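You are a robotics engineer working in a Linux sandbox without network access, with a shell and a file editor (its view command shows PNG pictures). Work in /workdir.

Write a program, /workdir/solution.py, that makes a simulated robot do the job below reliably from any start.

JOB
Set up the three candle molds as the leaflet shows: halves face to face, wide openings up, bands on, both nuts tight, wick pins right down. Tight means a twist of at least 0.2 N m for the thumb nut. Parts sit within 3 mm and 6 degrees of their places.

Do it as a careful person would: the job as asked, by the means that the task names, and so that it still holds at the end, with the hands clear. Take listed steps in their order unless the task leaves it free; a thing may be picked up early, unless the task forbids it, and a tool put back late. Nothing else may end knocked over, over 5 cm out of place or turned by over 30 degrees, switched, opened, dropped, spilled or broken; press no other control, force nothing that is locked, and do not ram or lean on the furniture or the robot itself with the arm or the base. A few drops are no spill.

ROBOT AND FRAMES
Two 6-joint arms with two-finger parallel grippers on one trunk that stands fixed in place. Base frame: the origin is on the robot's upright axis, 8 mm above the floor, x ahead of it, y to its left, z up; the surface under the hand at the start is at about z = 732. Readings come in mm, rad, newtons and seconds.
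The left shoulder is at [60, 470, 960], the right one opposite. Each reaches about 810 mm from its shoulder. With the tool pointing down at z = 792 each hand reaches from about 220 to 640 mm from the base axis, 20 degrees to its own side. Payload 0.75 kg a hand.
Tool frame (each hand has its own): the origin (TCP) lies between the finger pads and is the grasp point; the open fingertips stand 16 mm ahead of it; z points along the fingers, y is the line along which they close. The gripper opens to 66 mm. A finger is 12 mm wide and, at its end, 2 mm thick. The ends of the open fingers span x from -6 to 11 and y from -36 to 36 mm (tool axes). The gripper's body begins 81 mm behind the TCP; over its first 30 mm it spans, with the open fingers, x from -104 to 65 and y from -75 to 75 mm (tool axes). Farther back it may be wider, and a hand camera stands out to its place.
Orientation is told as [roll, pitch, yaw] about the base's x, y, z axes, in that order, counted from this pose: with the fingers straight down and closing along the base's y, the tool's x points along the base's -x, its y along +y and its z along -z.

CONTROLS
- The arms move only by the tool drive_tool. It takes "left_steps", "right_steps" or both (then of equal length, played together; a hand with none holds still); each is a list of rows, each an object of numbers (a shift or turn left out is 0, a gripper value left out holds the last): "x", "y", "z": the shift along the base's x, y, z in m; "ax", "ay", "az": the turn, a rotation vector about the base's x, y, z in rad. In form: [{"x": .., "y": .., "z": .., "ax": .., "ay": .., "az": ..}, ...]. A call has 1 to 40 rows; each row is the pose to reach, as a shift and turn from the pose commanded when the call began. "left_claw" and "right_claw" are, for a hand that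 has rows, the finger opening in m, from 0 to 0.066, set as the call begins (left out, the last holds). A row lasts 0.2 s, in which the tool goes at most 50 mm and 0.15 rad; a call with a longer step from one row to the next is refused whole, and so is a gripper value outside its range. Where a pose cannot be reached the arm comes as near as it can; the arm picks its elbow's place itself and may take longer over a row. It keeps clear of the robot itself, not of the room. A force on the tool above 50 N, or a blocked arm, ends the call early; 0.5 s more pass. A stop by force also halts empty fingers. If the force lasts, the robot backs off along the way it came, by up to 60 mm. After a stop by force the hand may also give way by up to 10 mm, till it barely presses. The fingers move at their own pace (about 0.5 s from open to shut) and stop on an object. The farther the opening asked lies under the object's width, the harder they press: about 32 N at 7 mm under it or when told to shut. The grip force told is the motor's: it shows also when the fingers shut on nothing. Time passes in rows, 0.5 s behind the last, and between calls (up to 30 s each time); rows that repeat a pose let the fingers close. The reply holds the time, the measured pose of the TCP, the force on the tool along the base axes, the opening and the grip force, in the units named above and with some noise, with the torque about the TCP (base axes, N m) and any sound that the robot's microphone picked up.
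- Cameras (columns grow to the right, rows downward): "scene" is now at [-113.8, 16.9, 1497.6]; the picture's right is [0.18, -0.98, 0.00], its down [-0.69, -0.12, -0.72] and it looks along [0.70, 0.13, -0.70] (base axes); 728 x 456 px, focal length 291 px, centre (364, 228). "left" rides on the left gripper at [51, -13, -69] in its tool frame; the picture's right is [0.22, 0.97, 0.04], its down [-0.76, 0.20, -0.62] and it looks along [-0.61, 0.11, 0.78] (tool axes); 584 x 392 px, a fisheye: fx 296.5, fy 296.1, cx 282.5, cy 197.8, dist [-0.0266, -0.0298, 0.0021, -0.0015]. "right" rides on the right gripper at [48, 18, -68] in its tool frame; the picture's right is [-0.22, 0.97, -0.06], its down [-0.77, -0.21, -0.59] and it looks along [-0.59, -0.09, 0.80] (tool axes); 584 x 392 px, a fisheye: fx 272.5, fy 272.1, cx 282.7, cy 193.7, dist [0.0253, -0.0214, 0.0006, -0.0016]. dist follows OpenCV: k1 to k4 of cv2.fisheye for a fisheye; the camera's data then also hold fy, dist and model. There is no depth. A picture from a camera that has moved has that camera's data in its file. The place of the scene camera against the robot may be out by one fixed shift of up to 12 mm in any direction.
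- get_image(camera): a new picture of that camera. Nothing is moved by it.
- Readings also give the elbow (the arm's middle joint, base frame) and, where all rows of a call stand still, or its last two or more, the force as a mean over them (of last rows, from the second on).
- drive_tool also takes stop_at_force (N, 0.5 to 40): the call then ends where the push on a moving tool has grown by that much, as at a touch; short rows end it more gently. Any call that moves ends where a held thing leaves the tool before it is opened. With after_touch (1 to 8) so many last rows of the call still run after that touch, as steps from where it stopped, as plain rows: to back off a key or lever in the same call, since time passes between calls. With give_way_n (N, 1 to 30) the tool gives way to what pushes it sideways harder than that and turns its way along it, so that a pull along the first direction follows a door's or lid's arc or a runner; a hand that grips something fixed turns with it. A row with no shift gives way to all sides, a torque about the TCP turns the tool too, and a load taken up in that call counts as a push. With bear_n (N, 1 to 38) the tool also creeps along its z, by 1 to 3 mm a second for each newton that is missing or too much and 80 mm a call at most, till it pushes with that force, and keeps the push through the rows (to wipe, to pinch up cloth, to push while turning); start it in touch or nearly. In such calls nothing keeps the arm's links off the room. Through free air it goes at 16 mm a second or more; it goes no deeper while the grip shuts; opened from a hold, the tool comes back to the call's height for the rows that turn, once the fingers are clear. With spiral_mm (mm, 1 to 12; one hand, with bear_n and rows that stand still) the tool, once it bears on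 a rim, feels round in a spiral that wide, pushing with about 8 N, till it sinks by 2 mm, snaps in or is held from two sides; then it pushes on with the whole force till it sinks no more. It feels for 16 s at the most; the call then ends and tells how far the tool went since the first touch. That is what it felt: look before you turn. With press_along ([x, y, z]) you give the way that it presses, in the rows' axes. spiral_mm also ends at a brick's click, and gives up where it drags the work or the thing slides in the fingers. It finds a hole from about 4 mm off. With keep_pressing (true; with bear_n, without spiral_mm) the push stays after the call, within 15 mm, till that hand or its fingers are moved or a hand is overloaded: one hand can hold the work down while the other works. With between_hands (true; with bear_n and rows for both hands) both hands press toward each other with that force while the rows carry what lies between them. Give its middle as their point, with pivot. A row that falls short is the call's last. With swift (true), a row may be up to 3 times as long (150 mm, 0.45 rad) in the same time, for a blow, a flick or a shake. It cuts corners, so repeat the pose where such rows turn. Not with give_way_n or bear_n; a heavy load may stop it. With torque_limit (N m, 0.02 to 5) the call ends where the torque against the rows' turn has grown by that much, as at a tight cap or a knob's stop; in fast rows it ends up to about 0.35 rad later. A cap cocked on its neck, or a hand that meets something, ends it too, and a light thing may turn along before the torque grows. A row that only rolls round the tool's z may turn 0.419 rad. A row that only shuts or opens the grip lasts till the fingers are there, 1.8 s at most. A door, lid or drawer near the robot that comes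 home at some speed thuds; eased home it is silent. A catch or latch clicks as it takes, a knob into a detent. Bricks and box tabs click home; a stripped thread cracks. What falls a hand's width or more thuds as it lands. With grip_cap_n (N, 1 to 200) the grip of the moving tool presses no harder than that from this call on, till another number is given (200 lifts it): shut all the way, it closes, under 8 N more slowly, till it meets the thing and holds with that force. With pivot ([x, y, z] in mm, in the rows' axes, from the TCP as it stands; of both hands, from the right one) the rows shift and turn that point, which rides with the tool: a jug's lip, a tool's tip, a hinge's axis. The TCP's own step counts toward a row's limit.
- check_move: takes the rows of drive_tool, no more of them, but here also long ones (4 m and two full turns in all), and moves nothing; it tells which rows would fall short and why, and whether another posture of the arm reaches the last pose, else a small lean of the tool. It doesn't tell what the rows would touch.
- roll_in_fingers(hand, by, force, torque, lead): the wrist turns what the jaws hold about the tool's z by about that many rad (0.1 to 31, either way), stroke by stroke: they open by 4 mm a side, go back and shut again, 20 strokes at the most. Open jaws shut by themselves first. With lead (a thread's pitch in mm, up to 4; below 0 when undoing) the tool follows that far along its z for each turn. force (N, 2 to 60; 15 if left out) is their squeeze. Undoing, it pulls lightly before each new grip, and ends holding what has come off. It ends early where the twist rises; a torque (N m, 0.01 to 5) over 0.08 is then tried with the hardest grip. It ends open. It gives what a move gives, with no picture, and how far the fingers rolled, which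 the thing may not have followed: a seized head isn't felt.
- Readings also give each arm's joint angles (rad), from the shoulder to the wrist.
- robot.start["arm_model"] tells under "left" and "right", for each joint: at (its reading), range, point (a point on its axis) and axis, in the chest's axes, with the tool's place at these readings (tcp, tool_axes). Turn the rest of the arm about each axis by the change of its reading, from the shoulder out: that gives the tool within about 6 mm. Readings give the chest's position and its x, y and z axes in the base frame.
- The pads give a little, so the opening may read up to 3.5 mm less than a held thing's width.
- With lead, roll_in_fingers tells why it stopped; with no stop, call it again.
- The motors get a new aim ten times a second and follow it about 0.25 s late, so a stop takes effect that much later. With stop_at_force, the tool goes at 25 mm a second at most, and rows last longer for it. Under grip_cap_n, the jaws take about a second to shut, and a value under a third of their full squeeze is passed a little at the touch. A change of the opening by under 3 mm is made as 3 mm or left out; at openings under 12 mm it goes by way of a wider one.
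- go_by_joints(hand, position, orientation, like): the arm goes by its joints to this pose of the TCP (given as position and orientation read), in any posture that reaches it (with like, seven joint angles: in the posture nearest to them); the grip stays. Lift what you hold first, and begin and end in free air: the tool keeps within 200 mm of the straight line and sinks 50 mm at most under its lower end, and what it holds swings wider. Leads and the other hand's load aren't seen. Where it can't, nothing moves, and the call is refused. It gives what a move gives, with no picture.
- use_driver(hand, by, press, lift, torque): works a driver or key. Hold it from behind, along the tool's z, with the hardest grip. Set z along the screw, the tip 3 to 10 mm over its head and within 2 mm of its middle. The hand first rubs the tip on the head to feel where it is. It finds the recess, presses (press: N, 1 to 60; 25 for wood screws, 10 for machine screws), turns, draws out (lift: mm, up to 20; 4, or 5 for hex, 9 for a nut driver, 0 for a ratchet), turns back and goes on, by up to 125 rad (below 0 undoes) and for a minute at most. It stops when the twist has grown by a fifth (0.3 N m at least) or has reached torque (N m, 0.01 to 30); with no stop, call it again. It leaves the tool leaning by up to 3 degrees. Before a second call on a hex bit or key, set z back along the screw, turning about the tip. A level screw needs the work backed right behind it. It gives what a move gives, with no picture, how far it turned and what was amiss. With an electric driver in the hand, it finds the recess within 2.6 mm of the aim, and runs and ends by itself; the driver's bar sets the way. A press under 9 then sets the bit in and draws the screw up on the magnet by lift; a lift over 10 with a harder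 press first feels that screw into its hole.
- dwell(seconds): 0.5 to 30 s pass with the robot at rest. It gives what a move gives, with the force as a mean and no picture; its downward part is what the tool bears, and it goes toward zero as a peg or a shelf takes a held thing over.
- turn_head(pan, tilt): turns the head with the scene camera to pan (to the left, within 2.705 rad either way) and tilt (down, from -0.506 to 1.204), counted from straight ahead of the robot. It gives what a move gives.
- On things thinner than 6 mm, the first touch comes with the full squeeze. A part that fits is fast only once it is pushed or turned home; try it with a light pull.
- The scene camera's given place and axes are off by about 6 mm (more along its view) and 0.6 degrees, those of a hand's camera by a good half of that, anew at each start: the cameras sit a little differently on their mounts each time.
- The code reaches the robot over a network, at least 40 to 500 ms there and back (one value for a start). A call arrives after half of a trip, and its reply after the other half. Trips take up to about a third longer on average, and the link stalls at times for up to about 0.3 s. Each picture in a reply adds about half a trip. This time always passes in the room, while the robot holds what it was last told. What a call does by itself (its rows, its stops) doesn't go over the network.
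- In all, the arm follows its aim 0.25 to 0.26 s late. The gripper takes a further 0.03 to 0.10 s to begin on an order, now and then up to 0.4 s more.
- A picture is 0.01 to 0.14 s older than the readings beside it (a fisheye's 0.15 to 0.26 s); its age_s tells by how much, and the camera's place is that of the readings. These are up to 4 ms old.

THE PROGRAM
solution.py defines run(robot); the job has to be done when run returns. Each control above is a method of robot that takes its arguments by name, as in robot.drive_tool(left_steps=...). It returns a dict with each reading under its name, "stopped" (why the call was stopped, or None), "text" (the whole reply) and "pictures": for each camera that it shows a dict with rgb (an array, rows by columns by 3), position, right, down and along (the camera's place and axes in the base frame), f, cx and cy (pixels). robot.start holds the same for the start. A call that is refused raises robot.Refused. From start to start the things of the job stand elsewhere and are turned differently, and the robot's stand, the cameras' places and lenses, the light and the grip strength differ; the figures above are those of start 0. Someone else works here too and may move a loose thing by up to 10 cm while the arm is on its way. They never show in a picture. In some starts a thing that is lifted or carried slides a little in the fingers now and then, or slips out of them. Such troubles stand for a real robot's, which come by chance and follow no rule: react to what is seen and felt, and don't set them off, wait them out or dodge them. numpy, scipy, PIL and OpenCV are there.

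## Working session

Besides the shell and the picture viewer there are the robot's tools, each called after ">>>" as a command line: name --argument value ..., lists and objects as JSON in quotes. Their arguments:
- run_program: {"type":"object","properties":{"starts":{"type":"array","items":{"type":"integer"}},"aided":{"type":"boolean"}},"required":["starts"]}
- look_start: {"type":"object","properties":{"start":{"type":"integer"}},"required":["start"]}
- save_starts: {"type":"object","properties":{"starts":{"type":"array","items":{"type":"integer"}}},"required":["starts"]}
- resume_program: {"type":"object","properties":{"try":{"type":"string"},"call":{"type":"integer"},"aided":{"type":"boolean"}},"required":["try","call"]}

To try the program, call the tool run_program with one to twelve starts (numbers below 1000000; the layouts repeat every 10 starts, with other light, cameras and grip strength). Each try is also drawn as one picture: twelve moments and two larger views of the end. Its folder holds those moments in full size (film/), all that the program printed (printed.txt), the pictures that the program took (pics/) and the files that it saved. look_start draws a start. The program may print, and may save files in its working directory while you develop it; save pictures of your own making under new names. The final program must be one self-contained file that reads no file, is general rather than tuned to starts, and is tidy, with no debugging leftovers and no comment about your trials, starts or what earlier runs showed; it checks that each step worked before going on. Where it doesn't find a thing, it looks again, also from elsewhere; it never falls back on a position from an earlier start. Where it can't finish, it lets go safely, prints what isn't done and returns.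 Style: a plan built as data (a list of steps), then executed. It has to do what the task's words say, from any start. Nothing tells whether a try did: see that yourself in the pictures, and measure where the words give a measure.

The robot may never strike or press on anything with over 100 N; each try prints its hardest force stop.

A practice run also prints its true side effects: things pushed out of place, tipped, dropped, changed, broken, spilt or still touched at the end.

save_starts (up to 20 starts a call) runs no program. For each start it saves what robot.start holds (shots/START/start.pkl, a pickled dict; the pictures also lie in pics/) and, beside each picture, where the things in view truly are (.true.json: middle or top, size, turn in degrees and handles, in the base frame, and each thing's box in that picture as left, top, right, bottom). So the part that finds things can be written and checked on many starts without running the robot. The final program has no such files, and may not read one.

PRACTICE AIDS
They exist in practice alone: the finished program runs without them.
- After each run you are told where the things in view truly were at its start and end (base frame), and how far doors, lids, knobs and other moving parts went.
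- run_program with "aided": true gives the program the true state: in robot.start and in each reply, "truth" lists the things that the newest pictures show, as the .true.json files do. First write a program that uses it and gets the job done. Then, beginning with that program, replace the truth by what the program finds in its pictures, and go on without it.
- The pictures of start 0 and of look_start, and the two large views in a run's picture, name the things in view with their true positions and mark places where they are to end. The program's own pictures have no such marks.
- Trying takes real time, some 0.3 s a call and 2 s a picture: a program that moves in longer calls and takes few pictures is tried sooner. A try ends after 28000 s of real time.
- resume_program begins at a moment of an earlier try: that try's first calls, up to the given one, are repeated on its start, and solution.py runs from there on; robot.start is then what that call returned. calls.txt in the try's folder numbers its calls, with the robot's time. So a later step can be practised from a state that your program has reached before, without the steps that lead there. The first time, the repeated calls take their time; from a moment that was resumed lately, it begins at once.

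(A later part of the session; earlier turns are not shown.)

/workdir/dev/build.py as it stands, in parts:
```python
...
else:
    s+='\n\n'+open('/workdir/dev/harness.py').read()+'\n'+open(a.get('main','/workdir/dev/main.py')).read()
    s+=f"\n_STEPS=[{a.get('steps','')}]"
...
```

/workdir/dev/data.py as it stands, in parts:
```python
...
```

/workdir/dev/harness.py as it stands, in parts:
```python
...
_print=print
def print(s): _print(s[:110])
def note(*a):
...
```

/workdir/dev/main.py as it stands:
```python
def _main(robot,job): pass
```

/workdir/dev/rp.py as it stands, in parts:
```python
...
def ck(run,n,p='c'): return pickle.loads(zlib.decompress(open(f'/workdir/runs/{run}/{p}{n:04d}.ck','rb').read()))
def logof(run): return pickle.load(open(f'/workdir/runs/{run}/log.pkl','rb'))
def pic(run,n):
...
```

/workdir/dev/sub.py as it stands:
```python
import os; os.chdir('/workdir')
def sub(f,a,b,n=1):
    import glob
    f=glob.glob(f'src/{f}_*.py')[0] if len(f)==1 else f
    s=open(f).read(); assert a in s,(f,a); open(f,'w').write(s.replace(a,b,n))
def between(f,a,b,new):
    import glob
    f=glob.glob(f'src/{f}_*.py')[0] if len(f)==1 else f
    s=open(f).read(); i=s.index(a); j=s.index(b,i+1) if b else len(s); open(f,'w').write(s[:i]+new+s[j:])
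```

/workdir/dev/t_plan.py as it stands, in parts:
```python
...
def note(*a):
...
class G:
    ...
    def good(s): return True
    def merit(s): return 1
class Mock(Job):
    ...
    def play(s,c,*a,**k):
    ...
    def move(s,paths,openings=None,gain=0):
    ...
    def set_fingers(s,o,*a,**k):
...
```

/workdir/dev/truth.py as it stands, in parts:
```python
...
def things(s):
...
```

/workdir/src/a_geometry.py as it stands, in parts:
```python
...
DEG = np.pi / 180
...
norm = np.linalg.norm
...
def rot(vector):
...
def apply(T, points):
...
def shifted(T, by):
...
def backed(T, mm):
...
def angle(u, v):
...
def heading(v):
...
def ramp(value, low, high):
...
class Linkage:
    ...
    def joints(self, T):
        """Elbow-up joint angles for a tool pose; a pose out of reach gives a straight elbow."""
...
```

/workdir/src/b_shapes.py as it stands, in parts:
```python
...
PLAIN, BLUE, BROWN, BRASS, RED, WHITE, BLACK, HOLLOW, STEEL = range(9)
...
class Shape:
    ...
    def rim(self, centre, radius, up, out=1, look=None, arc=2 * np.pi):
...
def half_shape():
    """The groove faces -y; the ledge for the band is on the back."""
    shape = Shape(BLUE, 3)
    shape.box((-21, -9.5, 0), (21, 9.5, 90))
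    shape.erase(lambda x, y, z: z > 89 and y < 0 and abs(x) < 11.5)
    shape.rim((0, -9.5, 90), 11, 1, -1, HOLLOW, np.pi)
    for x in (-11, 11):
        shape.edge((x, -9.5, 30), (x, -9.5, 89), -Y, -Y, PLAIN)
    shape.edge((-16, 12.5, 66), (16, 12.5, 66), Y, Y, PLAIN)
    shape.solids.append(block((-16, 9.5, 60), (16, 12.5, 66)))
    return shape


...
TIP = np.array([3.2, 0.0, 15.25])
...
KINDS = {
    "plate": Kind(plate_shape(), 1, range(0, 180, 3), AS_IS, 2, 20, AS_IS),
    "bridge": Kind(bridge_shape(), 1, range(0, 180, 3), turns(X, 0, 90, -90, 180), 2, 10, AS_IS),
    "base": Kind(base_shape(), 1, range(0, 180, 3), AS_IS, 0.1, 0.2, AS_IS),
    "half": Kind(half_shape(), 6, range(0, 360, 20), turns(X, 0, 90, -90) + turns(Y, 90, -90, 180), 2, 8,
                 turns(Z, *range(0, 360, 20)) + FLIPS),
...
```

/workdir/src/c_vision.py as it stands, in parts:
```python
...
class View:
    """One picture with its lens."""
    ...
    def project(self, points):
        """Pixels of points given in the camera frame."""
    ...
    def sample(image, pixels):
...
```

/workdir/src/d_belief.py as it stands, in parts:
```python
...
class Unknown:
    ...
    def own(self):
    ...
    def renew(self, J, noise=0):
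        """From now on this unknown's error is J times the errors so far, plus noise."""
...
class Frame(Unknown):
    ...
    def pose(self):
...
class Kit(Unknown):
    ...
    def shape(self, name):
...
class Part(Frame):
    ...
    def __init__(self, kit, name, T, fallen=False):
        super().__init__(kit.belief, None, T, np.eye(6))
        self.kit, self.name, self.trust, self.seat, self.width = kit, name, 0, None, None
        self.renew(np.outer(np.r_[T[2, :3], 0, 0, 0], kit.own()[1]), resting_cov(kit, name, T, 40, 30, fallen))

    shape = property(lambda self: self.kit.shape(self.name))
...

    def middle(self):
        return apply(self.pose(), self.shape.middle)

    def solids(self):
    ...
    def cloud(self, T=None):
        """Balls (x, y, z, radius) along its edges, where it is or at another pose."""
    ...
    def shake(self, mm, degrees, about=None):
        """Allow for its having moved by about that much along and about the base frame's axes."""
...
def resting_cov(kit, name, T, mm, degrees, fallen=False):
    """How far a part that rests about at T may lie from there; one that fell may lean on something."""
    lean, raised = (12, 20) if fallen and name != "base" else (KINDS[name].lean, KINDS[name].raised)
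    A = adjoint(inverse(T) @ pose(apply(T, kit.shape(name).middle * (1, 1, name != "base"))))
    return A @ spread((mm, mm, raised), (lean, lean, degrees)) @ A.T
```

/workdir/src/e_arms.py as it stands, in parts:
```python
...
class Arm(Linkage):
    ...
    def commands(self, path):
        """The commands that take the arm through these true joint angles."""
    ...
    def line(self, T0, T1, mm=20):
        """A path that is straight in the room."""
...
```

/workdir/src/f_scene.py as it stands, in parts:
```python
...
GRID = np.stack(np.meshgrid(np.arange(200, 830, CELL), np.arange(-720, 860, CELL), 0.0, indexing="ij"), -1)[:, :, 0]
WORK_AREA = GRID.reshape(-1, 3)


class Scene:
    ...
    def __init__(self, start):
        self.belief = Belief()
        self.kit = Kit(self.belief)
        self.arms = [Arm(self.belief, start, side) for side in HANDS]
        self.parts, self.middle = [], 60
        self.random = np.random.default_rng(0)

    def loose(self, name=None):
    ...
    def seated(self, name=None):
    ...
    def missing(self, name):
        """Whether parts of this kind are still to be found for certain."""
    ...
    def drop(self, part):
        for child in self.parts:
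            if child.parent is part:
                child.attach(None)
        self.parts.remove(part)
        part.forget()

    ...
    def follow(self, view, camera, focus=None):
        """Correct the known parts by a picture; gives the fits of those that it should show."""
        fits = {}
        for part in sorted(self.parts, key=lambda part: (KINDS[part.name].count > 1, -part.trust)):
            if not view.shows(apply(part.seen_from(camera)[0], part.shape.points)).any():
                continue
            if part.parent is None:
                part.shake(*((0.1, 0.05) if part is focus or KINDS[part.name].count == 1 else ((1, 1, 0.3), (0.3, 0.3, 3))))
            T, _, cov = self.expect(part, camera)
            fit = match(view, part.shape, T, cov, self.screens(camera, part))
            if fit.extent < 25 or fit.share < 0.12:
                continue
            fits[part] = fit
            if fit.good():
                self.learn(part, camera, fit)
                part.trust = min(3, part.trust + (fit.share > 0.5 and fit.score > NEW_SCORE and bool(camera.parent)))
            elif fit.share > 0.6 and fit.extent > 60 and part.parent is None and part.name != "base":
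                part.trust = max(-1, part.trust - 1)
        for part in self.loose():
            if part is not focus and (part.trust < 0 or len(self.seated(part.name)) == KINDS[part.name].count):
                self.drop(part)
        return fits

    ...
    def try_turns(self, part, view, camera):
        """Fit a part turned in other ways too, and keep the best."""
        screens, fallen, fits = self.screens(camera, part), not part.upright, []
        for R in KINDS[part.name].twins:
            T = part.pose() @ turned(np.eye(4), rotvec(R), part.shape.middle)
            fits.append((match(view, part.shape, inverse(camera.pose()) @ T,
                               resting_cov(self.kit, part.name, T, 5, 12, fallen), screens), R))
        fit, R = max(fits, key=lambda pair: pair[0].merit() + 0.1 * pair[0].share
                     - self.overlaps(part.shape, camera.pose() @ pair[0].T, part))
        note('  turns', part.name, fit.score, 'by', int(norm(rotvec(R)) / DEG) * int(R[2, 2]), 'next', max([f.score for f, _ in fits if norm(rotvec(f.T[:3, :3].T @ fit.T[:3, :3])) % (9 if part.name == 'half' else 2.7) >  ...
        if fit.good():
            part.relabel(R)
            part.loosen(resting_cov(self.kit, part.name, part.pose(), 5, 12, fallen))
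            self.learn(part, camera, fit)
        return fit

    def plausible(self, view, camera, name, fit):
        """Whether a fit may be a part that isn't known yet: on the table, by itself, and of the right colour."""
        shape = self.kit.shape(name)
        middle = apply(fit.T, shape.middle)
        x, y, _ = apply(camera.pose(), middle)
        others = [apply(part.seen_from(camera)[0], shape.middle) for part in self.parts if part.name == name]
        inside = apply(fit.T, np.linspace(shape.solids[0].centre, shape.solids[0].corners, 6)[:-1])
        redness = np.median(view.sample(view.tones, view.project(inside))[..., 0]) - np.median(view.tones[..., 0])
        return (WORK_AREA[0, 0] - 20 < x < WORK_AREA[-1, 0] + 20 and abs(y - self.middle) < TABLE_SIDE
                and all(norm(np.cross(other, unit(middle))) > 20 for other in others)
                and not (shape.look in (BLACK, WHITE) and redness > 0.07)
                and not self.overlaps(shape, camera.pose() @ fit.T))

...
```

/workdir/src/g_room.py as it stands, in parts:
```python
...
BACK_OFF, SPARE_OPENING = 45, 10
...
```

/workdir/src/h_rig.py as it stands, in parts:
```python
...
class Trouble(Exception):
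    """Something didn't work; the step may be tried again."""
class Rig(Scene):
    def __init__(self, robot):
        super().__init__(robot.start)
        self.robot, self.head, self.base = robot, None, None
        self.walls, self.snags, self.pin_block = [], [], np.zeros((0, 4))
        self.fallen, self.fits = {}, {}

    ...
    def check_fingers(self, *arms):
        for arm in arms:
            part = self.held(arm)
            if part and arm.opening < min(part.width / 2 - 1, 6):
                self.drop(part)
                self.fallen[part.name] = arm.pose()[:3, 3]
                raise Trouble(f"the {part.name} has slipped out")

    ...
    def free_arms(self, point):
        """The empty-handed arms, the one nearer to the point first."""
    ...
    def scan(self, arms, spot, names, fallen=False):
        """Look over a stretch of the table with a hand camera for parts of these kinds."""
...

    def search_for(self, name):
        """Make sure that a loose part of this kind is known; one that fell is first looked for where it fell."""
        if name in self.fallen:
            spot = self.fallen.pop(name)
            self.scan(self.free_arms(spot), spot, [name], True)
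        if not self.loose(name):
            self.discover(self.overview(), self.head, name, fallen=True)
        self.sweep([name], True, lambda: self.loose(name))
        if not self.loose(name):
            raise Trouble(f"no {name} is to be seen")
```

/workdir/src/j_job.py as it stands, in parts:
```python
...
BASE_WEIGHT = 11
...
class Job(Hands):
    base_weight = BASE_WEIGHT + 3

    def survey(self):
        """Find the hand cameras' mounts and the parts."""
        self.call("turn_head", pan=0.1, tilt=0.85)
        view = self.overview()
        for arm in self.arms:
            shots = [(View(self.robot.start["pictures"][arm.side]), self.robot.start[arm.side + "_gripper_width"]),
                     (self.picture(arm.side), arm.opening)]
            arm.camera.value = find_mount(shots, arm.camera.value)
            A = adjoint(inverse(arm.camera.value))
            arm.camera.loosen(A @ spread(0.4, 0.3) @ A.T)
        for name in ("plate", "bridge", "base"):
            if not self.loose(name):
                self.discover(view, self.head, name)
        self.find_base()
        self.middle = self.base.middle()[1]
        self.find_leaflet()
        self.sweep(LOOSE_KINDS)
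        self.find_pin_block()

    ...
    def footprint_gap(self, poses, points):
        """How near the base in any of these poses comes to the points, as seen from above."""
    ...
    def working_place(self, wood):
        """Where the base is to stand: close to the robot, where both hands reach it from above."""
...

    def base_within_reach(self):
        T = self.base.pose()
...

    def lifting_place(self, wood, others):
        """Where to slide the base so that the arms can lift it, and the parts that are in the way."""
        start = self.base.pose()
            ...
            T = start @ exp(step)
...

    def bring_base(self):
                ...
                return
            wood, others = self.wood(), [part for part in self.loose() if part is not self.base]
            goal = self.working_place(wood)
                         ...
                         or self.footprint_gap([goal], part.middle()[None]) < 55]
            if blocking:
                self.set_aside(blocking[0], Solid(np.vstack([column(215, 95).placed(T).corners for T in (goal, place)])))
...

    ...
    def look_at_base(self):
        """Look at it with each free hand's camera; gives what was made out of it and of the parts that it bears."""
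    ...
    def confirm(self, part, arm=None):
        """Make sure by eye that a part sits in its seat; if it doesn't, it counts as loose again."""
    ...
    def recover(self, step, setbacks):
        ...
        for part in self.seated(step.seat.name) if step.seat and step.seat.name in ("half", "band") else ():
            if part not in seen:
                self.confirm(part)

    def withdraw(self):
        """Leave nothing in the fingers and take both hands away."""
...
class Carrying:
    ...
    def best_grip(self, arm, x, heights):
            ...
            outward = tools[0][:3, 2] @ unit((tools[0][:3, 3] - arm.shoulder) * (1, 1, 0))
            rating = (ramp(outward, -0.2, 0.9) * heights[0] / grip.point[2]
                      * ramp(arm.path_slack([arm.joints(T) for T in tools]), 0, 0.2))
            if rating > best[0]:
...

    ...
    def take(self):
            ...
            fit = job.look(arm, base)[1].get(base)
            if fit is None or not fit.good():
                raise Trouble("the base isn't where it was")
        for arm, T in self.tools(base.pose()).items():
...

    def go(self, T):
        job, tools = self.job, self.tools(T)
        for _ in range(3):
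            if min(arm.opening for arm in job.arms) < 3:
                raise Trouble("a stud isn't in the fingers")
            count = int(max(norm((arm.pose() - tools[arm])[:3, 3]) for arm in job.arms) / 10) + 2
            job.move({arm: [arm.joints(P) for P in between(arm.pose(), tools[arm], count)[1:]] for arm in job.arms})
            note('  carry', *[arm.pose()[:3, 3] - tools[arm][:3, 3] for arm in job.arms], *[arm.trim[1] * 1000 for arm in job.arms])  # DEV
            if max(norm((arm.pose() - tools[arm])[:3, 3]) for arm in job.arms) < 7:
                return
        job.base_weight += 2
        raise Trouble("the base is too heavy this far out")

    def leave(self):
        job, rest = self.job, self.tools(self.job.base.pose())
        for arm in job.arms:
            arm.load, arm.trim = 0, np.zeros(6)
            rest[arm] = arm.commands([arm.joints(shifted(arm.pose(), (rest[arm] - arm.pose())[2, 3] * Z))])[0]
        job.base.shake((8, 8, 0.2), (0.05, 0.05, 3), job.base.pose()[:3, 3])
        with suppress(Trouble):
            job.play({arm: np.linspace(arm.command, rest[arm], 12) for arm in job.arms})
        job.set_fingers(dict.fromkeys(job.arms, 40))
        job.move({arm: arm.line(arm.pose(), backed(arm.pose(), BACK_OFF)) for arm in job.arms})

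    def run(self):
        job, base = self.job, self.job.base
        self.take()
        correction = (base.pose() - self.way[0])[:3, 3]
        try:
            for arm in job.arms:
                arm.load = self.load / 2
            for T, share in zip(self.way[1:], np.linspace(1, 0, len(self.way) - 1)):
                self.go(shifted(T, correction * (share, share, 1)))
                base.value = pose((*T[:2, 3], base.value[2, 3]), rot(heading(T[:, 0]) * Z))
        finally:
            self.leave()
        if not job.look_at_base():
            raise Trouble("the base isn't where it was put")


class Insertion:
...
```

View /workdir/v/a.png

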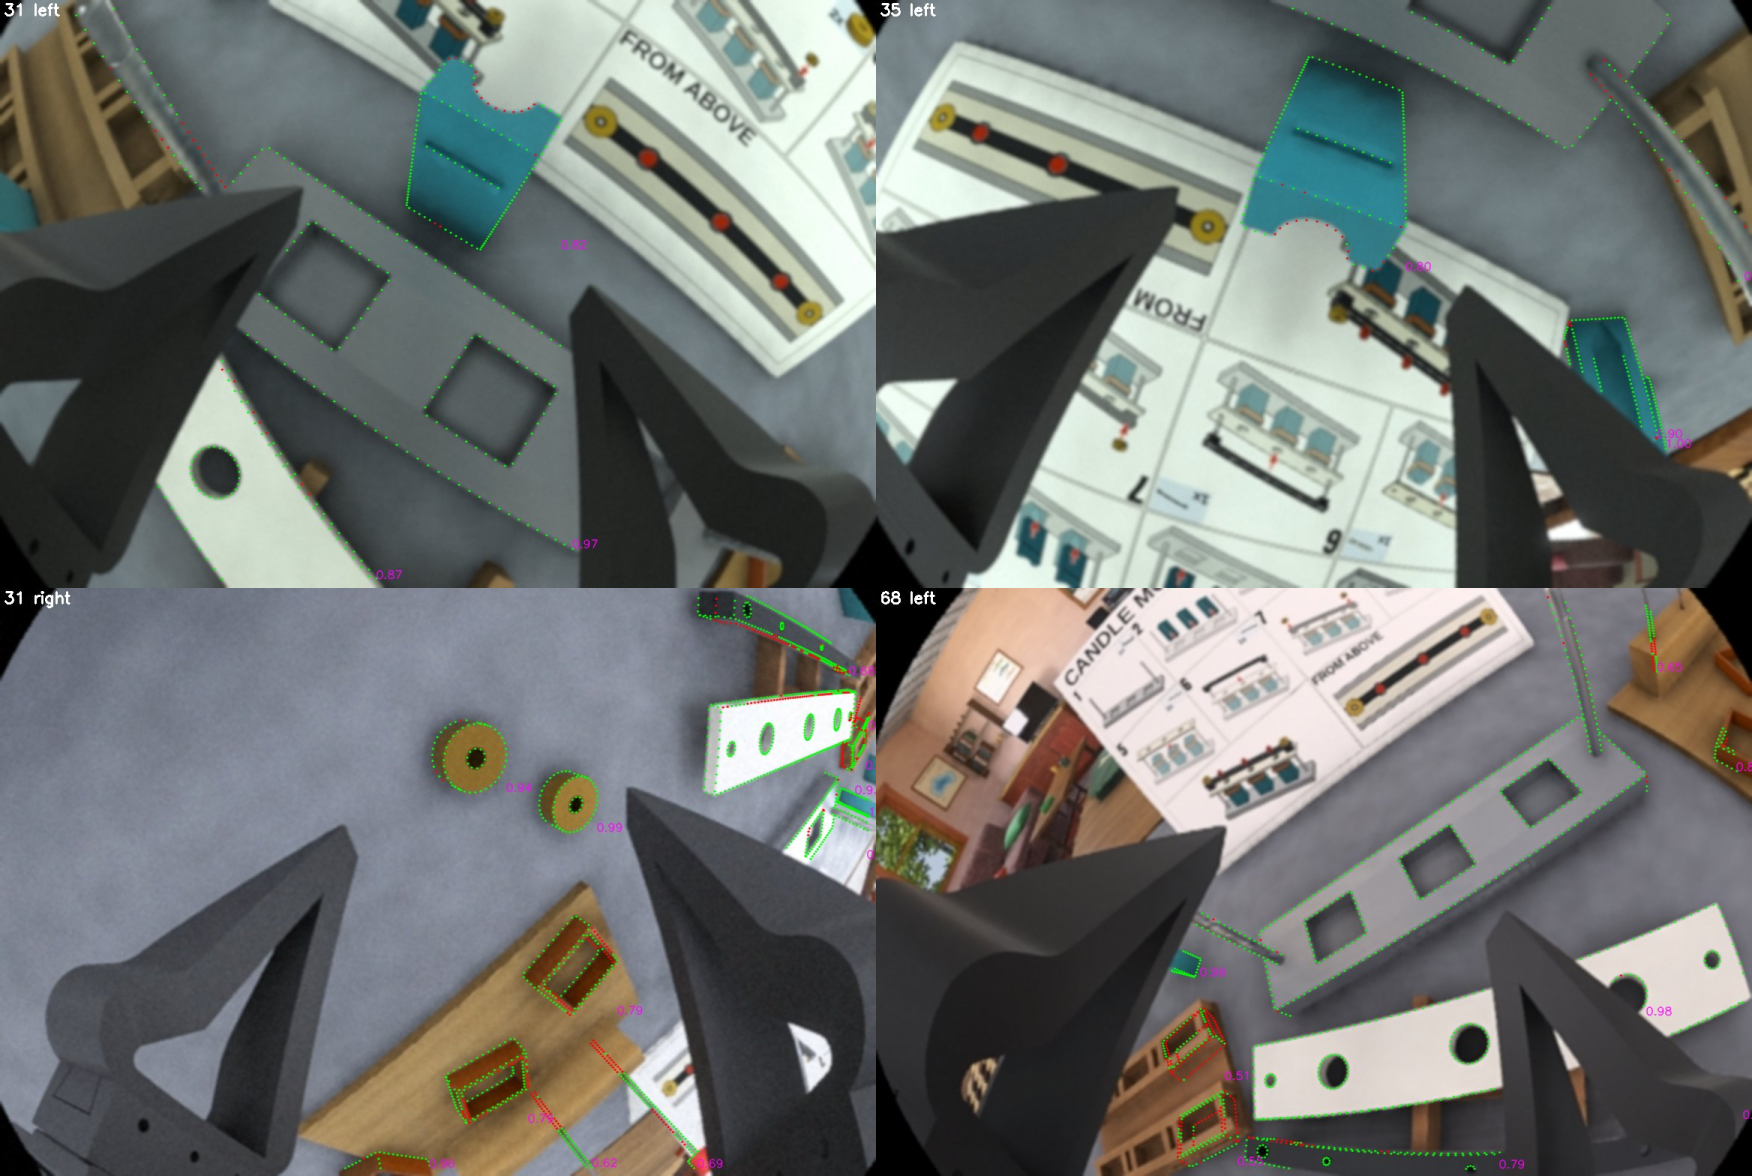

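```bash
cd /workdir && cat > /tmp/c.py <<'EOF'
import sys; sys.path.insert(0,'dev')
from rp import *; from truth import things
import re
for d in sorted(glob.glob('runs/023*')):
    run=d[5:]; st=int(run.split('start')[1]); tr=np.array([t['centre'][:2] for t in things(st%10) if 'band' in t['name']])
    T=[];F=[]
    for f in sorted(glob.glob(d+'/l*.ck'))[1:11]:
        n=int(f[-7:-3]); j=ck(run,n,'l'); p=pic(run,n); v=View(p)
        side=[x for x in logof(run) if x[3]==n][0][1]['camera']; cam=j.arms[side=='right'].camera
        fits=j.follow(v,cam)
        for part,fit in fits.items():
            if part.name=='band' and fit.share>.6:
                sh=part.shape; P=apply(fit.T,np.vstack([np.linspace(s.centre,s.corners,6)[:-1] for s in sh.solids]))
                t=np.median(v.sample(v.tones,v.project(P)).reshape(-1,3),0); m0=np.median(v.tones.reshape(-1,3),0)
                (T if norm(tr-part.middle()[:2],axis=1).min()<25 else F).append(np.r_[t,t[0]-m0[0],fit.score])
    for k,A in (('true',T),('false',F)):
        if A: print(st,k,len(A),np.percentile(A,[0,50,100],axis=0).T.round(2).tolist())
EOF
python3 /tmp/c.py; grep -c "found band" runs/023*/trace.txt;  grep -c "found bridge" runs/023*/trace.txt; for d in runs/023*; do grep -m1 scale $d/trace.txt | grep -o '[a-z]*[0-9]\[' | sort | uniq -c | tr -d ' [' | tr '\n' ' '; echo; done
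```

```text
21 true 8 [[0.25, 0.29, 0.32], [0.33, 0.41, 0.43], [-0.8, -0.63, -0.46], [0.26, 0.3, 0.31], [0.77, 0.81, 0.93]]
21 false 2 [[0.13, 0.15, 0.18], [0.14, 0.16, 0.18], [-0.2, -0.18, -0.15], [0.15, 0.16, 0.16], [0.57, 0.6, 0.62]]
22 true 9 [[0.22, 0.26, 0.32], [0.31, 0.38, 0.54], [-0.69, -0.57, -0.35], [0.2, 0.23, 0.29], [0.69, 0.77, 0.91]]
23 true 9 [[0.18, 0.22, 0.26], [0.14, 0.24, 0.34], [-1.14, -0.91, -0.68], [0.15, 0.2, 0.23], [0.58, 0.8, 0.91]]
24 true 6 [[0.17, 0.28, 0.31], [0.1, 0.28, 0.29], [-0.71, -0.37, -0.33], [0.16, 0.26, 0.3], [0.74, 0.83, 0.93]]
26 true 11 [[0.21, 0.27, 0.32], [0.02, 0.2, 0.26], [-1.0, -0.59, -0.37], [0.18, 0.28, 0.36], [0.61, 0.79, 0.91]]
27 true 10 [[0.2, 0.26, 0.3], [0.14, 0.26, 0.46], [-0.86, -0.6, -0.46], [0.19, 0.25, 0.29], [0.54, 0.81, 0.88]]
28 true 9 [[0.18, 0.24, 0.31], [0.08, 0.12, 0.18], [-0.64, -0.49, -0.33], [0.2, 0.26, 0.33], [0.64, 0.77, 0.93]]
28 false 3 [[-0.05, -0.05, 0.08], [-0.07, -0.06, 0.19], [-0.19, -0.08, -0.03], [-0.01, -0.01, 0.12], [0.06, 0.07, 0.25]]
29 true 1 [[0.2, 0.2, 0.2], [0.44, 0.44, 0.44], [-0.73, -0.73, -0.73], [0.22, 0.22, 0.22], [0.78, 0.78, 0.78]]
29 false 3 [[0.03, 0.12, 0.14], [0.11, 0.22, 0.23], [-0.72, -0.41, -0.08], [0.06, 0.15, 0.15], [0.29, 0.52, 0.69]]
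runs/023_start21/trace.txt:6
runs/023_start22/trace.txt:3
runs/023_start23/trace.txt:3
runs/023_start24/trace.txt:3
runs/023_start26/trace.txt:3
runs/023_start27/trace.txt:3
runs/023_start28/trace.txt:5
runs/023_start29/trace.txt:10
runs/023_start21/trace.txt:1
runs/023_start22/trace.txt:1
runs/023_start23/trace.txt:1
runs/023_start24/trace.txt:1
runs/023_start26/trace.txt:1
runs/023_start27/trace.txt:1
runs/023_start28/trace.txt:1
runs/023_start29/trace.txt:1
4band1 2band3 1base3 1bridge3 1half0 6half3 2nut3 3pin3 1plate3 
3band3 1base3 1bridge2 3half1 2half2 1half3 1nut1 1nut3 1pin1 1pin2 1pin3 1plate3 
3band3 1base3 1bridge3 1half1 2half2 3half3 2nut3 1pin2 2pin3 1plate3 
1band2 2band3 1base3 1bridge3 1half2 5half3 2nut3 3pin2 1plate3 
3band3 1base3 1bridge3 2half2 4half3 2nut3 2pin2 1pin3 1plate3 
2band2 1band3 1base2 1bridge2 1half0 2half1 1half2 2half3 2nut3 1pin1 1pin2 2pin3 1plate3 
1band0 1band2 2band3 1base3 1bridge2 2half1 1half2 3half3 2nut3 3pin1 1pin2 1plate3 
2band0 6band1 2band2 1base3 1bridge3 2half2 4half3 1nut1 1nut2 1nut3 1pin2 2pin3 1plate3 
```

```bash
cd /workdir && cat > /tmp/e3.py <<'EOF'
import sys; sys.path.insert(0,'dev')
from sub import sub,between
sub('b','shape.rim((0, -9.5, 90), 11, 1, -1, HOLLOW, np.pi)','shape.rim((0, -9.5, 90), 11, 1, -1, PLAIN, np.pi)')
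sub('d','''        self.renew(np.outer(np.r_[T[2, :3], 0, 0, 0], kit.own()[1]), resting_cov(kit, name, T, 40, 30, fallen))
''','''        self.rest_at(T, 40, 30, fallen)
''')
sub('d','''    def middle(self):''','''    def rest_at(self, T, mm, degrees, fallen=False):
        """Take it as resting on the table, about at T."""
        self.value = T
        self.renew(np.outer(np.r_[T[2, :3], 0, 0, 0], self.kit.own()[1]),
                   resting_cov(self.kit, self.name, T, mm, degrees, fallen))

    def middle(self):''')
sub('d','(12, 20) if fallen and name != "base" else','(12, 20) if fallen else')
sub('f','''            if part is not focus and (part.trust < 0 or len(self.seated(part.name)) == KINDS[part.name].count):
''','''            surplus = len(self.seated(part.name)) == KINDS[part.name].count or part.trust < 2 and not self.missing(part.name)
            if part is not focus and (part.trust < 0 or surplus):
''')
sub('f','''        self.parts.remove(part)
''','''        self.lost.append((part.name, part.middle()))
        self.parts.remove(part)
''')
sub('f','self.parts, self.middle = [], 60','self.parts, self.lost, self.middle = [], [], 60')
sub('f','''pair[0].merit() + 0.1 * pair[0].share
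                     - self.overlaps''','''pair[0].merit() + 0.1 * pair[0].share + 0.03 * (part.pose()[2, :3] @ pair[1])[2]
                     - self.overlaps''')
sub('f','''        inside = apply(fit.T, np.linspace(shape.solids[0].centre, shape.solids[0].corners, 6)[:-1])
''','''        inside = apply(fit.T, np.hstack([np.linspace(solid.centre, solid.corners, 6)[:-1] for solid in shape.solids]))
        least, most = REDNESS.get(shape.look, (-1, 1))
''')
sub('f','''                and not (shape.look in (BLACK, WHITE) and redness > 0.07)
                and not self''','''                and least < redness < most and not self''')
sub('f','''WORK_AREA = GRID.reshape(-1, 3)
''','''WORK_AREA = GRID.reshape(-1, 3)
REDNESS = {BLACK: (-1, 0.07), WHITE: (-1, 0.07), BROWN: (0.15, 1)}
''')
sub('h','self.fallen, self.fits = {}, {}','self.fits = {}')
sub('h','''                self.fallen[part.name] = arm.pose()[:3, 3]
''','')
between('h','    def search_for','        if not self.loose(name):','''    def find_lost(self):
        """Look for the parts that have gone from sight around where they last were."""
        lost, self.lost = self.lost, []
        for name, spot in reversed(lost):
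            if sum(part.name == name for part in self.parts) < KINDS[name].count:
                self.scan(self.free_arms(spot), spot, [name], True)

    def search_for(self, name):
        """Make sure that a loose part of this kind is known."""
        self.find_lost()
''')
sub('j','base_weight = BASE_WEIGHT + 3','base_weight = BASE_WEIGHT + 4.5')
between('j','    def base_within_reach','    def lifting_place','''    def base_lies_flat(self):
        return apply(self.base.pose(), self.base.shape.corners * (1, 1, 0))[:, 2].max() < self.kit.table + 4

    def base_within_reach(self):
        T = self.base.pose()
        return self.base_lies_flat() and abs(T[0, 3] - 259) < 17 and abs(T[1, 3] - 15) < 35 and angle(T[:3, 1], X) < 5 * DEG

''')
between('j','            wood, others = self.wood()','            if blocking:','''            self.find_lost()
            wood, others = self.wood(), [part for part in self.loose() if part is not self.base]
            goal = self.working_place(wood)
            place, blocking = (self.base.pose(), []) if slid or not self.base_lies_flat() else self.lifting_place(wood, others)
            blocking += [part for part in others if self.footprint_gap([goal], part.cloud()) < 20
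                         or self.footprint_gap([goal], part.middle()[None]) < 55
                         or part.name == "half" and self.footprint_gap(between(place, goal, 9)[1:], part.cloud()) < 25]
''')
sub('j','''            rating = (ramp(outward, -0.2, 0.9) * heights[0] / grip.point[2]
''','''            rating = (ramp(outward, -0.2, 0.9) ** 2 * heights[0] / grip.point[2] * (1 if tools[0][2, 0] > 0 else 0.8)
''')
sub('j','''            if fit is None or not fit.good():
                raise Trouble("the base isn't where it was")''','''            if fit and not fit.good():
                raise Trouble("the base isn't where it was")''')
between('j','    def go(self, T):','        if not job.look_at_base():','''    def go(self, T):
        job, tools = self.job, self.tools(T)
        for _ in range(3):
            if min(arm.opening for arm in job.arms) < 3:
                raise Trouble("a stud isn't in the fingers")
            count = int(max(norm((arm.pose() - tools[arm])[:3, 3]) for arm in job.arms) / 10) + 2
            job.move({arm: [arm.joints(P) for P in between(arm.pose(), tools[arm], count)[1:]] for arm in job.arms})
            note('  carry', *[arm.pose()[:3, 3] - tools[arm][:3, 3] for arm in job.arms], *[arm.trim[1] * 1000 for arm in job.arms])  # DEV
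            if max((tools[arm] - arm.pose())[2, 3] for arm in job.arms) < 7:
                return
        job.base_weight += 1.5
        raise Trouble("the base is too heavy this far out")

    def leave(self, T):
        """Let the base down at T, or else straight down onto whatever is under it."""
        job, tools = self.job, self.tools(self.way[-1] if T is None else T)
        if T is None:
            left, right = (apply(arm.pose(), TIP - 8 * Z) for arm in job.arms)
            T = pose((left + right) / 2, rot(heading(right - left) * Z))
            tools = {arm: shifted(arm.pose(), (tools[arm] - arm.pose())[2, 3] * Z) for arm in job.arms}
            job.base.rest_at(shifted(T, (job.kit.table + 10 - T[2, 3]) * Z), 20, 6, fallen=True)
        elif T is self.way[0]:
            job.base.shake((8, 8, 0.2), (0.05, 0.05, 3), T[:3, 3])
        else:
            job.base.rest_at(T, 8, 3)
        for arm in job.arms:
            arm.load, arm.trim = 0, np.zeros(6)
        with suppress(Trouble):
            job.play({arm: np.linspace(arm.command, arm.commands([arm.joints(tools[arm])])[0], 12) for arm in job.arms})
        job.set_fingers(dict.fromkeys(job.arms, 40))
        job.move({arm: arm.line(arm.pose(), backed(arm.pose(), BACK_OFF)) for arm in job.arms})

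    def run(self):
        job, end = self.job, self.way[0]
        self.take()
        correction = (job.base.pose() - self.way[0])[:3, 3]
        try:
            for arm in job.arms:
                arm.load = self.load / 2
            for T, share in zip(self.way[1:], np.linspace(1, 0, len(self.way) - 1)):
                if norm((T - self.way[0])[:2, 3]) > 20:
                    end = None
                self.go(shifted(T, share * correction))
            end = shifted(T, (job.kit.table - T[2, 3]) * Z)
        finally:
            self.leave(end)
''')
EOF
python3 /tmp/e3.py; python3 dev/build.py; (timeout 550 python3 dev/t_plan.py 4 1 > /tmp/a.txt 2>&1 & timeout 550 python3 dev/t_plan.py 8 7 > /tmp/b.txt 2>&1; wait); cat /tmp/a.txt /tmp/b.txt
```

```text
2468 lines 121275 bytes
4 17 cpu 75 sim 1095 pics 124  L1.00 L.91 L1.00 L.60 L.65 L.70 L.70+L.65 R.64 R.88 R.36+R.68 L.97 L1.00 R.84+L1.00 R.98 R.49 R.58 R.49
1 17 cpu 108 sim 1009 pics 113   L.94 L1.00 L.60 L.64 L.64 L.43 R.62 R1.00 R.88+R.66 L.95 L1.00 L.42+L1.00 R1.00 R.49 R.59 R.59
8 17 cpu 69 sim 1177 pics 129  L1.00 L.96 L1.00 L.60 L.65 L.56 L.80+L.65 R.60 R.94 R.45+R.64 L.93 R.08+R1.00 R.90+L.96 R.48 R.51 R.62 R.53
7 17 cpu 59 sim 1081 pics 120  L.95+R1.00 L.96 L1.00 L.60!! L.70 L.68 L.39 R.61 R.61 R.35 L.99 L1.00 R.90+L1.00 R1.00 R.48 R.67 R.62
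```

```bash
cd /workdir && cat > /tmp/e4.py <<'EOF'
import sys; sys.path.insert(0,'dev')
from sub import sub,between
sub('j','''            if part not in seen:
                self.confirm(part)
''','''            if part not in seen:
                self.confirm(part)
        self.find_lost()
''')
sub('dev/harness.py',"def print(s): _print(s[:110])","def print(s): s.startswith('Setback') or _print(s[:110])")
EOF
python3 /tmp/e4.py; python3 dev/build.py
```

```text
2469 lines 121327 bytes
```

>>> run_program --starts '[23,28,21,27]' --aided true

```text
start 23: the program ran to its end; ended at 3477 s after 1255 calls; force stops 0; side effects: none; picture: runs/024_start23/film.png
truly, at the start (base frame, mm): mold base middle [568.0, 20.0, 815.0], turned -86.0 degrees; mold half middle [741.0, 288.0, 786.0], turned 16.0 degrees; mold half middle [677.0, 63.0, 786.0], turned 120.0 degrees; mold half middle [460.0, 380.0, 786.0], turned 176.0 degrees; mold half middle [712.0, 343.0, 786.0], turned -170.0 degrees; mold half middle [575.0, 493.0, 786.0], turned 16.0 degrees; mold half middle [430.0, 272.0, 786.0], turned -22.0 degrees; mold band middle [517.0, -232.0, 755.0], turned 42.0 degrees; wick pin middle [590.0, -243.0, 818.0], turned -83.0 degrees; mold band middle [515.0, -309.0, 755.0], turned -159.0 degrees; wick pin middle [598.0, -304.0, 818.0], turned -83.0 degrees; mold band middle [487.0, -425.0, 753.0], turned -168.0 degrees; wick pin middle [606.0, -364.0, 818.0], turned -83.0 degrees; pouring plate middle [490.0, -15.0, 765.0], turned -82.0 degrees; pin bridge middle [327.0, 113.0, 753.0], turned 80.0 degrees; thumb nut middle [481.0, -257.0, 755.0], turned 123.0 degrees
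truly, at the end (base frame, mm): mold base middle [257.0, 28.0, 815.0], turned -88.0 degrees; mold half middle [245.0, 29.0, 794.0], turned 92.0 degrees; mold half middle [248.0, -58.0, 794.0], turned 92.0 degrees; mold half middle [270.0, -57.0, 794.0], turned -88.0 degrees; mold half middle [243.0, 115.0, 794.0], turned 92.0 degrees; mold half middle [268.0, 29.0, 794.0], turned -88.0 degrees; mold half middle [265.0, 116.0, 794.0], turned -88.0 degrees; mold band middle [257.0, 30.0, 822.0], turned -88.0 degrees; wick pin middle [257.0, 30.0, 820.0], turned -15.0 degrees; mold band middle [258.0, -57.0, 822.0], turned -88.0 degrees; wick pin middle [260.0, -57.0, 820.0], turned -22.0 degrees; mold band middle [254.0, 116.0, 822.0], turned 92.0 degrees; wick pin middle [256.0, 116.0, 820.0], turned 71.0 degrees; pouring plate middle [257.0, 29.0, 843.0], turned -88.0 degrees; pin bridge middle [257.0, 29.0, 861.0], turned -88.0 degrees; thumb nut middle [261.0, -109.0, 881.0], turned -38.0 degrees
The molds are set up.

start 28: the program ran to its end; ended at 1431 s after 530 calls; force stops 0; side effects: none; picture: runs/024_start28/film.png
truly, at the start (base frame, mm): mold base middle [635.0, 86.0, 822.0], turned 90.0 degrees; mold half middle [613.0, 574.0, 792.0], turned 164.0 degrees; mold half middle [768.0, 416.0, 792.0], turned -89.0 degrees; mold half middle [414.0, 198.0, 792.0], turned -94.0 degrees; mold half middle [681.0, 377.0, 792.0], turned -103.0 degrees; mold half middle [411.0, 309.0, 792.0], turned -110.0 degrees; mold half middle [401.0, 373.0, 792.0], turned 167.0 degrees; mold band middle [575.0, -164.0, 761.0], turned 147.0 degrees; wick pin middle [672.0, -176.0, 825.0], turned -91.0 degrees; mold band middle [610.0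, -258.0, 761.0], turned 95.0 degrees; wick pin middle [672.0, -238.0, 825.0], turned -91.0 degrees; mold band middle [561.0, -346.0, 761.0], turned 94.0 degrees; wick pin middle [671.0, -300.0, 825.0], turned -91.0 degrees; pouring plate middle [485.0, 82.0, 771.0], turned -83.0 degrees; pin bridge middle [364.0, -50.0, 759.0], turned -86.0 degrees; thumb nut middle [550.0, -216.0, 761.0], turned -112.0 degrees
truly, at the end (base frame, mm): mold base middle [269.0, 9.0, 822.0], turned 90.0 degrees; mold half middle [258.0, 98.0, 800.0], turned 90.0 degrees; mold half middle [258.0, -78.0, 800.0], turned 90.0 degrees; mold half middle [281.0, 10.0, 800.0], turned -90.0 degrees; mold half middle [259.0, 10.0, 800.0], turned 90.0 degrees; mold half middle [281.0, -78.0, 800.0], turned -90.0 degrees; mold half middle [281.0, 98.0, 800.0], turned -90.0 degrees; mold band middle [270.0, -78.0, 829.0], turned -90.0 degrees; wick pin middle [672.0, -178.0, 825.0], turned -92.0 degrees; mold band middle [271.0, 11.0, 829.0], turned 90.0 degrees; wick pin middle [666.0, -240.0, 825.0], turned -92.0 degrees; mold band middle [270.0, 98.0, 829.0], turned 90.0 degrees; wick pin middle [664.0, -302.0, 825.0], turned -92.0 degrees; pouring plate middle [270.0, 9.0, 851.0], turned 90.0 degrees; pin bridge middle [364.0, -50.0, 759.0], turned -86.0 degrees; thumb nut middle [549.0, -216.0, 761.0], turned -113.0 degrees
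Not done: set the pin bridge on the plate; set the left nut on its stud; run the left nut down; set the right

start 21: the program ran to its end; ended at 2079 s after 883 calls; force stops 0; side effects: none; picture: runs/024_start21/film.png
truly, at the start (base frame, mm): mold base middle [636.0, 99.0, 805.0], turned -91.0 degrees; mold half middle [696.0, 346.0, 775.0], turned 50.0 degrees; mold half middle [421.0, 347.0, 775.0], turned -164.0 degrees; mold half middle [440.0, 438.0, 775.0], turned 122.0 degrees; mold half middle [604.0, 499.0, 783.0], turned -88.0 degrees; mold half middle [471.0, 579.0, 775.0], turned 158.0 degrees; mold half middle [722.0, 479.0, 775.0], turned 131.0 degrees; mold band middle [504.0, -142.0, 745.0], turned -165.0 degrees; wick pin middle [604.0, -153.0, 807.0], turned -85.0 degrees; mold band middle [547.0, -227.0, 745.0], turned 73.0 degrees; wick pin middle [609.0, -213.0, 807.0], turned -85.0 degrees; mold band middle [571.0, -333.0, 744.0], turned -164.0 degrees; wick pin middle [615.0, -273.0, 807.0], turned -85.0 degrees; pouring plate middle [479.0, 130.0, 755.0], turned 70.0 degrees; pin bridge middle [420.0, 158.0, 750.0], turned 63.0 degrees; thumb nut middle [406.0, -108.0, 737.0], turned -180.0 degrees
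truly, at the end (base frame, mm): mold base middle [264.0, 14.0, 805.0], turned -92.0 degrees; mold half middle [253.0, 15.0, 783.0], turned 88.0 degrees; mold half middle [273.0, -71.0, 783.0], turned -92.0 degrees; mold half middle [276.0, 15.0, 783.0], turned -92.0 degrees; mold half middle [256.0, 100.0, 783.0], turned 88.0 degrees; mold half middle [250.0, -70.0, 783.0], turned 88.0 degrees; mold band middle [265.0, 15.0, 811.0], turned 88.0 degrees; wick pin middle [263.0, -71.0, 809.0], turned 108.0 degrees; mold band middle [261.0, -70.0, 812.0], turned -92.0 degrees; wick pin middle [266.0, 100.0, 809.0], turned 34.0 degrees; mold band middle [268.0, 101.0, 811.0], turned -92.0 degrees; wick pin middle [265.0, 14.0, 809.0], turned 33.0 degrees; pouring plate middle [265.0, 14.0, 833.0], turned -92.0 degrees; pin bridge middle [264.0, 14.0, 850.0], turned -92.0 degrees; thumb nut middle [269.0, 150.0, 870.0], turned 110.0 degrees; thumb nut middle [260.0, -121.0, 870.0], turned 88.0 degrees
The molds are set up.

start 27: the program ran to its end; ended at 1430 s after 509 calls; force stops 0; side effects: none; picture: runs/024_start27/film.png
truly, at the start (base frame, mm): mold base middle [592.0, 153.0, 827.0], turned -101.0 degrees; mold half middle [703.0, 459.0, 796.0], turned 76.0 degrees; mold half middle [341.0, 423.0, 796.0], turned -3.0 degrees; mold half middle [295.0, 128.0, 796.0], turned -135.0 degrees; mold half middle [633.0, 543.0, 804.0], turned -94.0 degrees; mold half middle [780.0, 437.0, 796.0], turned 80.0 degrees; mold half middle [431.0, 398.0, 796.0], turned 142.0 degrees; mold band middle [532.0, -97.0, 763.0], turned 43.0 degrees; wick pin middle [612.0, -89.0, 830.0], turned -75.0 degrees; mold band middle [558.0, -170.0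, 763.0], turned 94.0 degrees; wick pin middle [628.0, -151.0, 830.0], turned -75.0 degrees; mold band middle [525.0, -319.0, 760.0], turned 20.0 degrees; wick pin middle [645.0, -213.0, 830.0], turned -75.0 degrees; pouring plate middle [472.0, 160.0, 773.0], turned 92.0 degrees; pin bridge middle [400.0, 128.0, 768.0], turned 100.0 degrees; thumb nut middle [484.0, -149.0, 763.0], turned 142.0 degrees
truly, at the end (base frame, mm): mold base middle [262.0, 14.0, 827.0], turned -90.0 degrees; mold half middle [251.0, 106.0, 804.0], turned 90.0 degrees; mold half middle [251.0, 15.0, 804.0], turned 90.0 degrees; mold half middle [275.0, -77.0, 804.0], turned -90.0 degrees; mold half middle [275.0, 14.0, 804.0], turned -90.0 degrees; mold half middle [251.0, -78.0, 804.0], turned 90.0 degrees; mold half middle [275.0, 106.0, 804.0], turned -90.0 degrees; mold band middle [532.0, -97.0, 763.0], turned 43.0 degrees; wick pin middle [612.0, -89.0, 830.0], turned -75.0 degrees; mold band middle [264.0, 14.0, 834.0], turned 90.0 degrees; wick pin middle [628.0, -151.0, 830.0], turned -75.0 degrees; mold band middle [262.0, 106.0, 834.0], turned 90.0 degrees; wick pin middle [645.0, -213.0, 830.0], turned -75.0 degrees; pouring plate middle [472.0, 160.0, 773.0], turned 92.0 degrees; pin bridge middle [400.0, 128.0, 768.0], turned 100.0 degrees; thumb nut middle [484.0, -149.0, 763.0], turned 142.0 degrees
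Not done: slide the right band on; lay the pouring plate over the studs; set the pin bridge on the plate; set
```

```bash
cd /workdir; python3 dev/summ.py 024 26 | grep -v 'TEXT.*held thing' | cut -c1-330
```

```text
024_start21 883 2079s ===== returned cpu 169 | 0 1R 2L 3L 4L 5L 6L 7L 8R 9R3 10RR 11L 12L 13LL2 14 15R6 16 17 18t.54 19t.42 20t.48 21R 22R3 23R2
     105 300s turns half 0.95 by 0 next 0.95
     420 994s sits bridge [0.4 0.2 -2.2 0.4 0.2 -0.1] [0.5 -0.4 0.0]
     472 1142s sits nut [-0.0 0.3 -2.6] [-0.2 -0.3 -0.4]
     581 1418s sits nut [0.8 -0.7 -3.0] [0.1 0.0 0.1]
     583 1424s sits nut [-0.9 0.4 -2.5] [0.2 -0.0 -0.5]
     744 1774s route merit 0.22 left [193.5 133.8 901.6] [290.0 500.0 1040.0] [265.4 89.5 1007.7] 0 110 125 5.54 16 0.69 8 24 2
     767 1814s sits pin [0.3 -0.5 2.3] [0.1 0.8 -0.2]
     843 1977s sits pin [2.5 -0.0 1.2] [1.0 2.2 -0.5]
024_start23 1255 3477s ===== returned cpu 238 | 0 1L 1 2L 3L 3L5 4L4 5LL 6LL 7LL7 8R 9R 9R 10R 10R 11L 12L6 13RL 13L 13L 13L 13L 13L 14 15R 15R 16 17 18t.42 19t.37 20t.60 21R5 22R 23R3
     59 182s TEXT stopped in row 5 (left hand): the arm was blocked; the commanded pose is now the measured one
     62 190s SETBACK a move ended early: stopped in row 5 (left hand): the arm was blocked; the commanded pose is now the measured one
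     105 335s turns half 1.00 by 0 next 0.99
     143 432s SETBACK the half isn't in the fingers as it should be
     163 489s turns half 0.97 by 0 next 0.94
     257 710s turns half 0.84 by 0 next 0.80
     274 761s turns half 0.96 by 0 next 0.94
     314 887s turns half 0.96 by 0 next 0.94
     436 1204s SETBACK the band isn't where it was
     445 1242s lost band [515.6 -230.7 751.3]
     447 1252s lost band [515.6 -306.8 751.0]
     449 1262s lost band [522.1 -222.7 739.7]
     484 1357s SETBACK the band isn't in the fingers as it should be
     659 1826s sits nut [-0.3 1.3 -3.2] [-0.8 -0.6 -0.1]
     661 1833s sits nut [0.1 1.4 -3.6] [-0.5 -0.6 -0.8]
     663 1837s sits nut [0.8 1.8 -3.7] [-0.4 -0.3 -1.9]
     663 1837s SETBACK the nut doesn't sit right
     674 1878s sits nut [0.6 1.8 -4.9] [0.0 -0.6 3.4]
     697 1935s sits nut [-0.1 0.6 -3.0] [-0.4 -0.9 -0.9]
     699 1942s sits nut [0.3 0.8 -3.4] [-0.3 -0.6 -1.6]
     701 1946s sits nut [1.0 1.3 -3.2] [-0.2 -0.2 -2.0]
     701 1946s SETBACK the nut doesn't sit right
     712 1987s sits nut [0.6 1.3 -4.2] [-0.2 -0.3 -0.8]
     734 2043s sits nut [-0.5 0.9 -3.1] [-0.6 -0.9 -1.3]
     736 2050s sits nut [0.1 1.0 -3.4] [-0.3 -0.6 -2.0]
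     738 2054s sits nut [0.9 1.4 -3.4] [0.5 0.0 -2.4]
024_start27 509 1430s ===== returned cpu 133 | 0 1LR 1 1 2L 3L 4L 5L 6L 7L 8R 9R 10 10 10 10 10 10 10 10 10 10
     31 87s turns half 0.95 by 0 next 0.92
     104 267s SETBACK the base is too heavy this far out
     130 337s SETBACK the base is too heavy this far out
     287 742s turns half 0.88 by 180 next 0.89
     313 797s turns half 0.95 by 0 next 0.94
     381 936s lost band [533.4 -100.9 764.3]
     383 941s lost band [534.2 -99.6 762.5]
     385 945s lost band [534.7 -98.6 758.8]
     389 959s turns band 0.89 by 0 next 0.87
     392 972s SETBACK the band can't be reached
     401 1006s turns band 0.89 by 0 next 0.86
     405 1021s SETBACK the band can't be reached
     414 1056s turns band 0.88 by 0 next 0.88
     418 1073s SETBACK the band can't be reached
     427 1109s turns band 0.89 by 90 next 0.89
     431 1126s SETBACK the band can't be reached
     440 1162s turns band 0.87 by 90 next 0.87
     444 1179s SETBACK the band can't be reached
     457 1228s SETBACK the band can't be reached
     466 1263s turns band 0.89 by 0 next 0.88
     470 1278s SETBACK the band can't be reached
     483 1329s SETBACK the band can't be reached
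     492 1364s turns band 0.89 by 0 next 0.88
     496 1379s SETBACK the band can't be reached
     509 1430s SETBACK the band can't be reached
024_start28 530 1430s ===== returned cpu 159 | 0 1L 2L 3L 4L 5L 6L2 7LL3 8R5 9R 10R2 11L 12 12 12 12 12 12 12 12 12 12
     103 296s turns half 0.95 by 0 next 0.93
     131 369s turns half 0.98 by 0 next 0.95
     202 548s turns half 0.94 by 0 next 0.92
     230 607s turns half 0.97 by 0 next 0.94
     248 653s turns half 0.94 by 0 next 0.92
     431 1022s SETBACK the bridge can't be reached
     442 1067s SETBACK the bridge can't be reached
     453 1111s SETBACK the bridge can't be reached
     464 1157s SETBACK the bridge can't be reached
     475 1203s SETBACK the bridge can't be reached
     486 1249s SETBACK the bridge can't be reached
     497 1295s SETBACK the bridge can't be reached
     508 1341s SETBACK the bridge can't be reached
     519 1387s SETBACK the bridge can't be reached
     530 1430s SETBACK the bridge can't be reached
```

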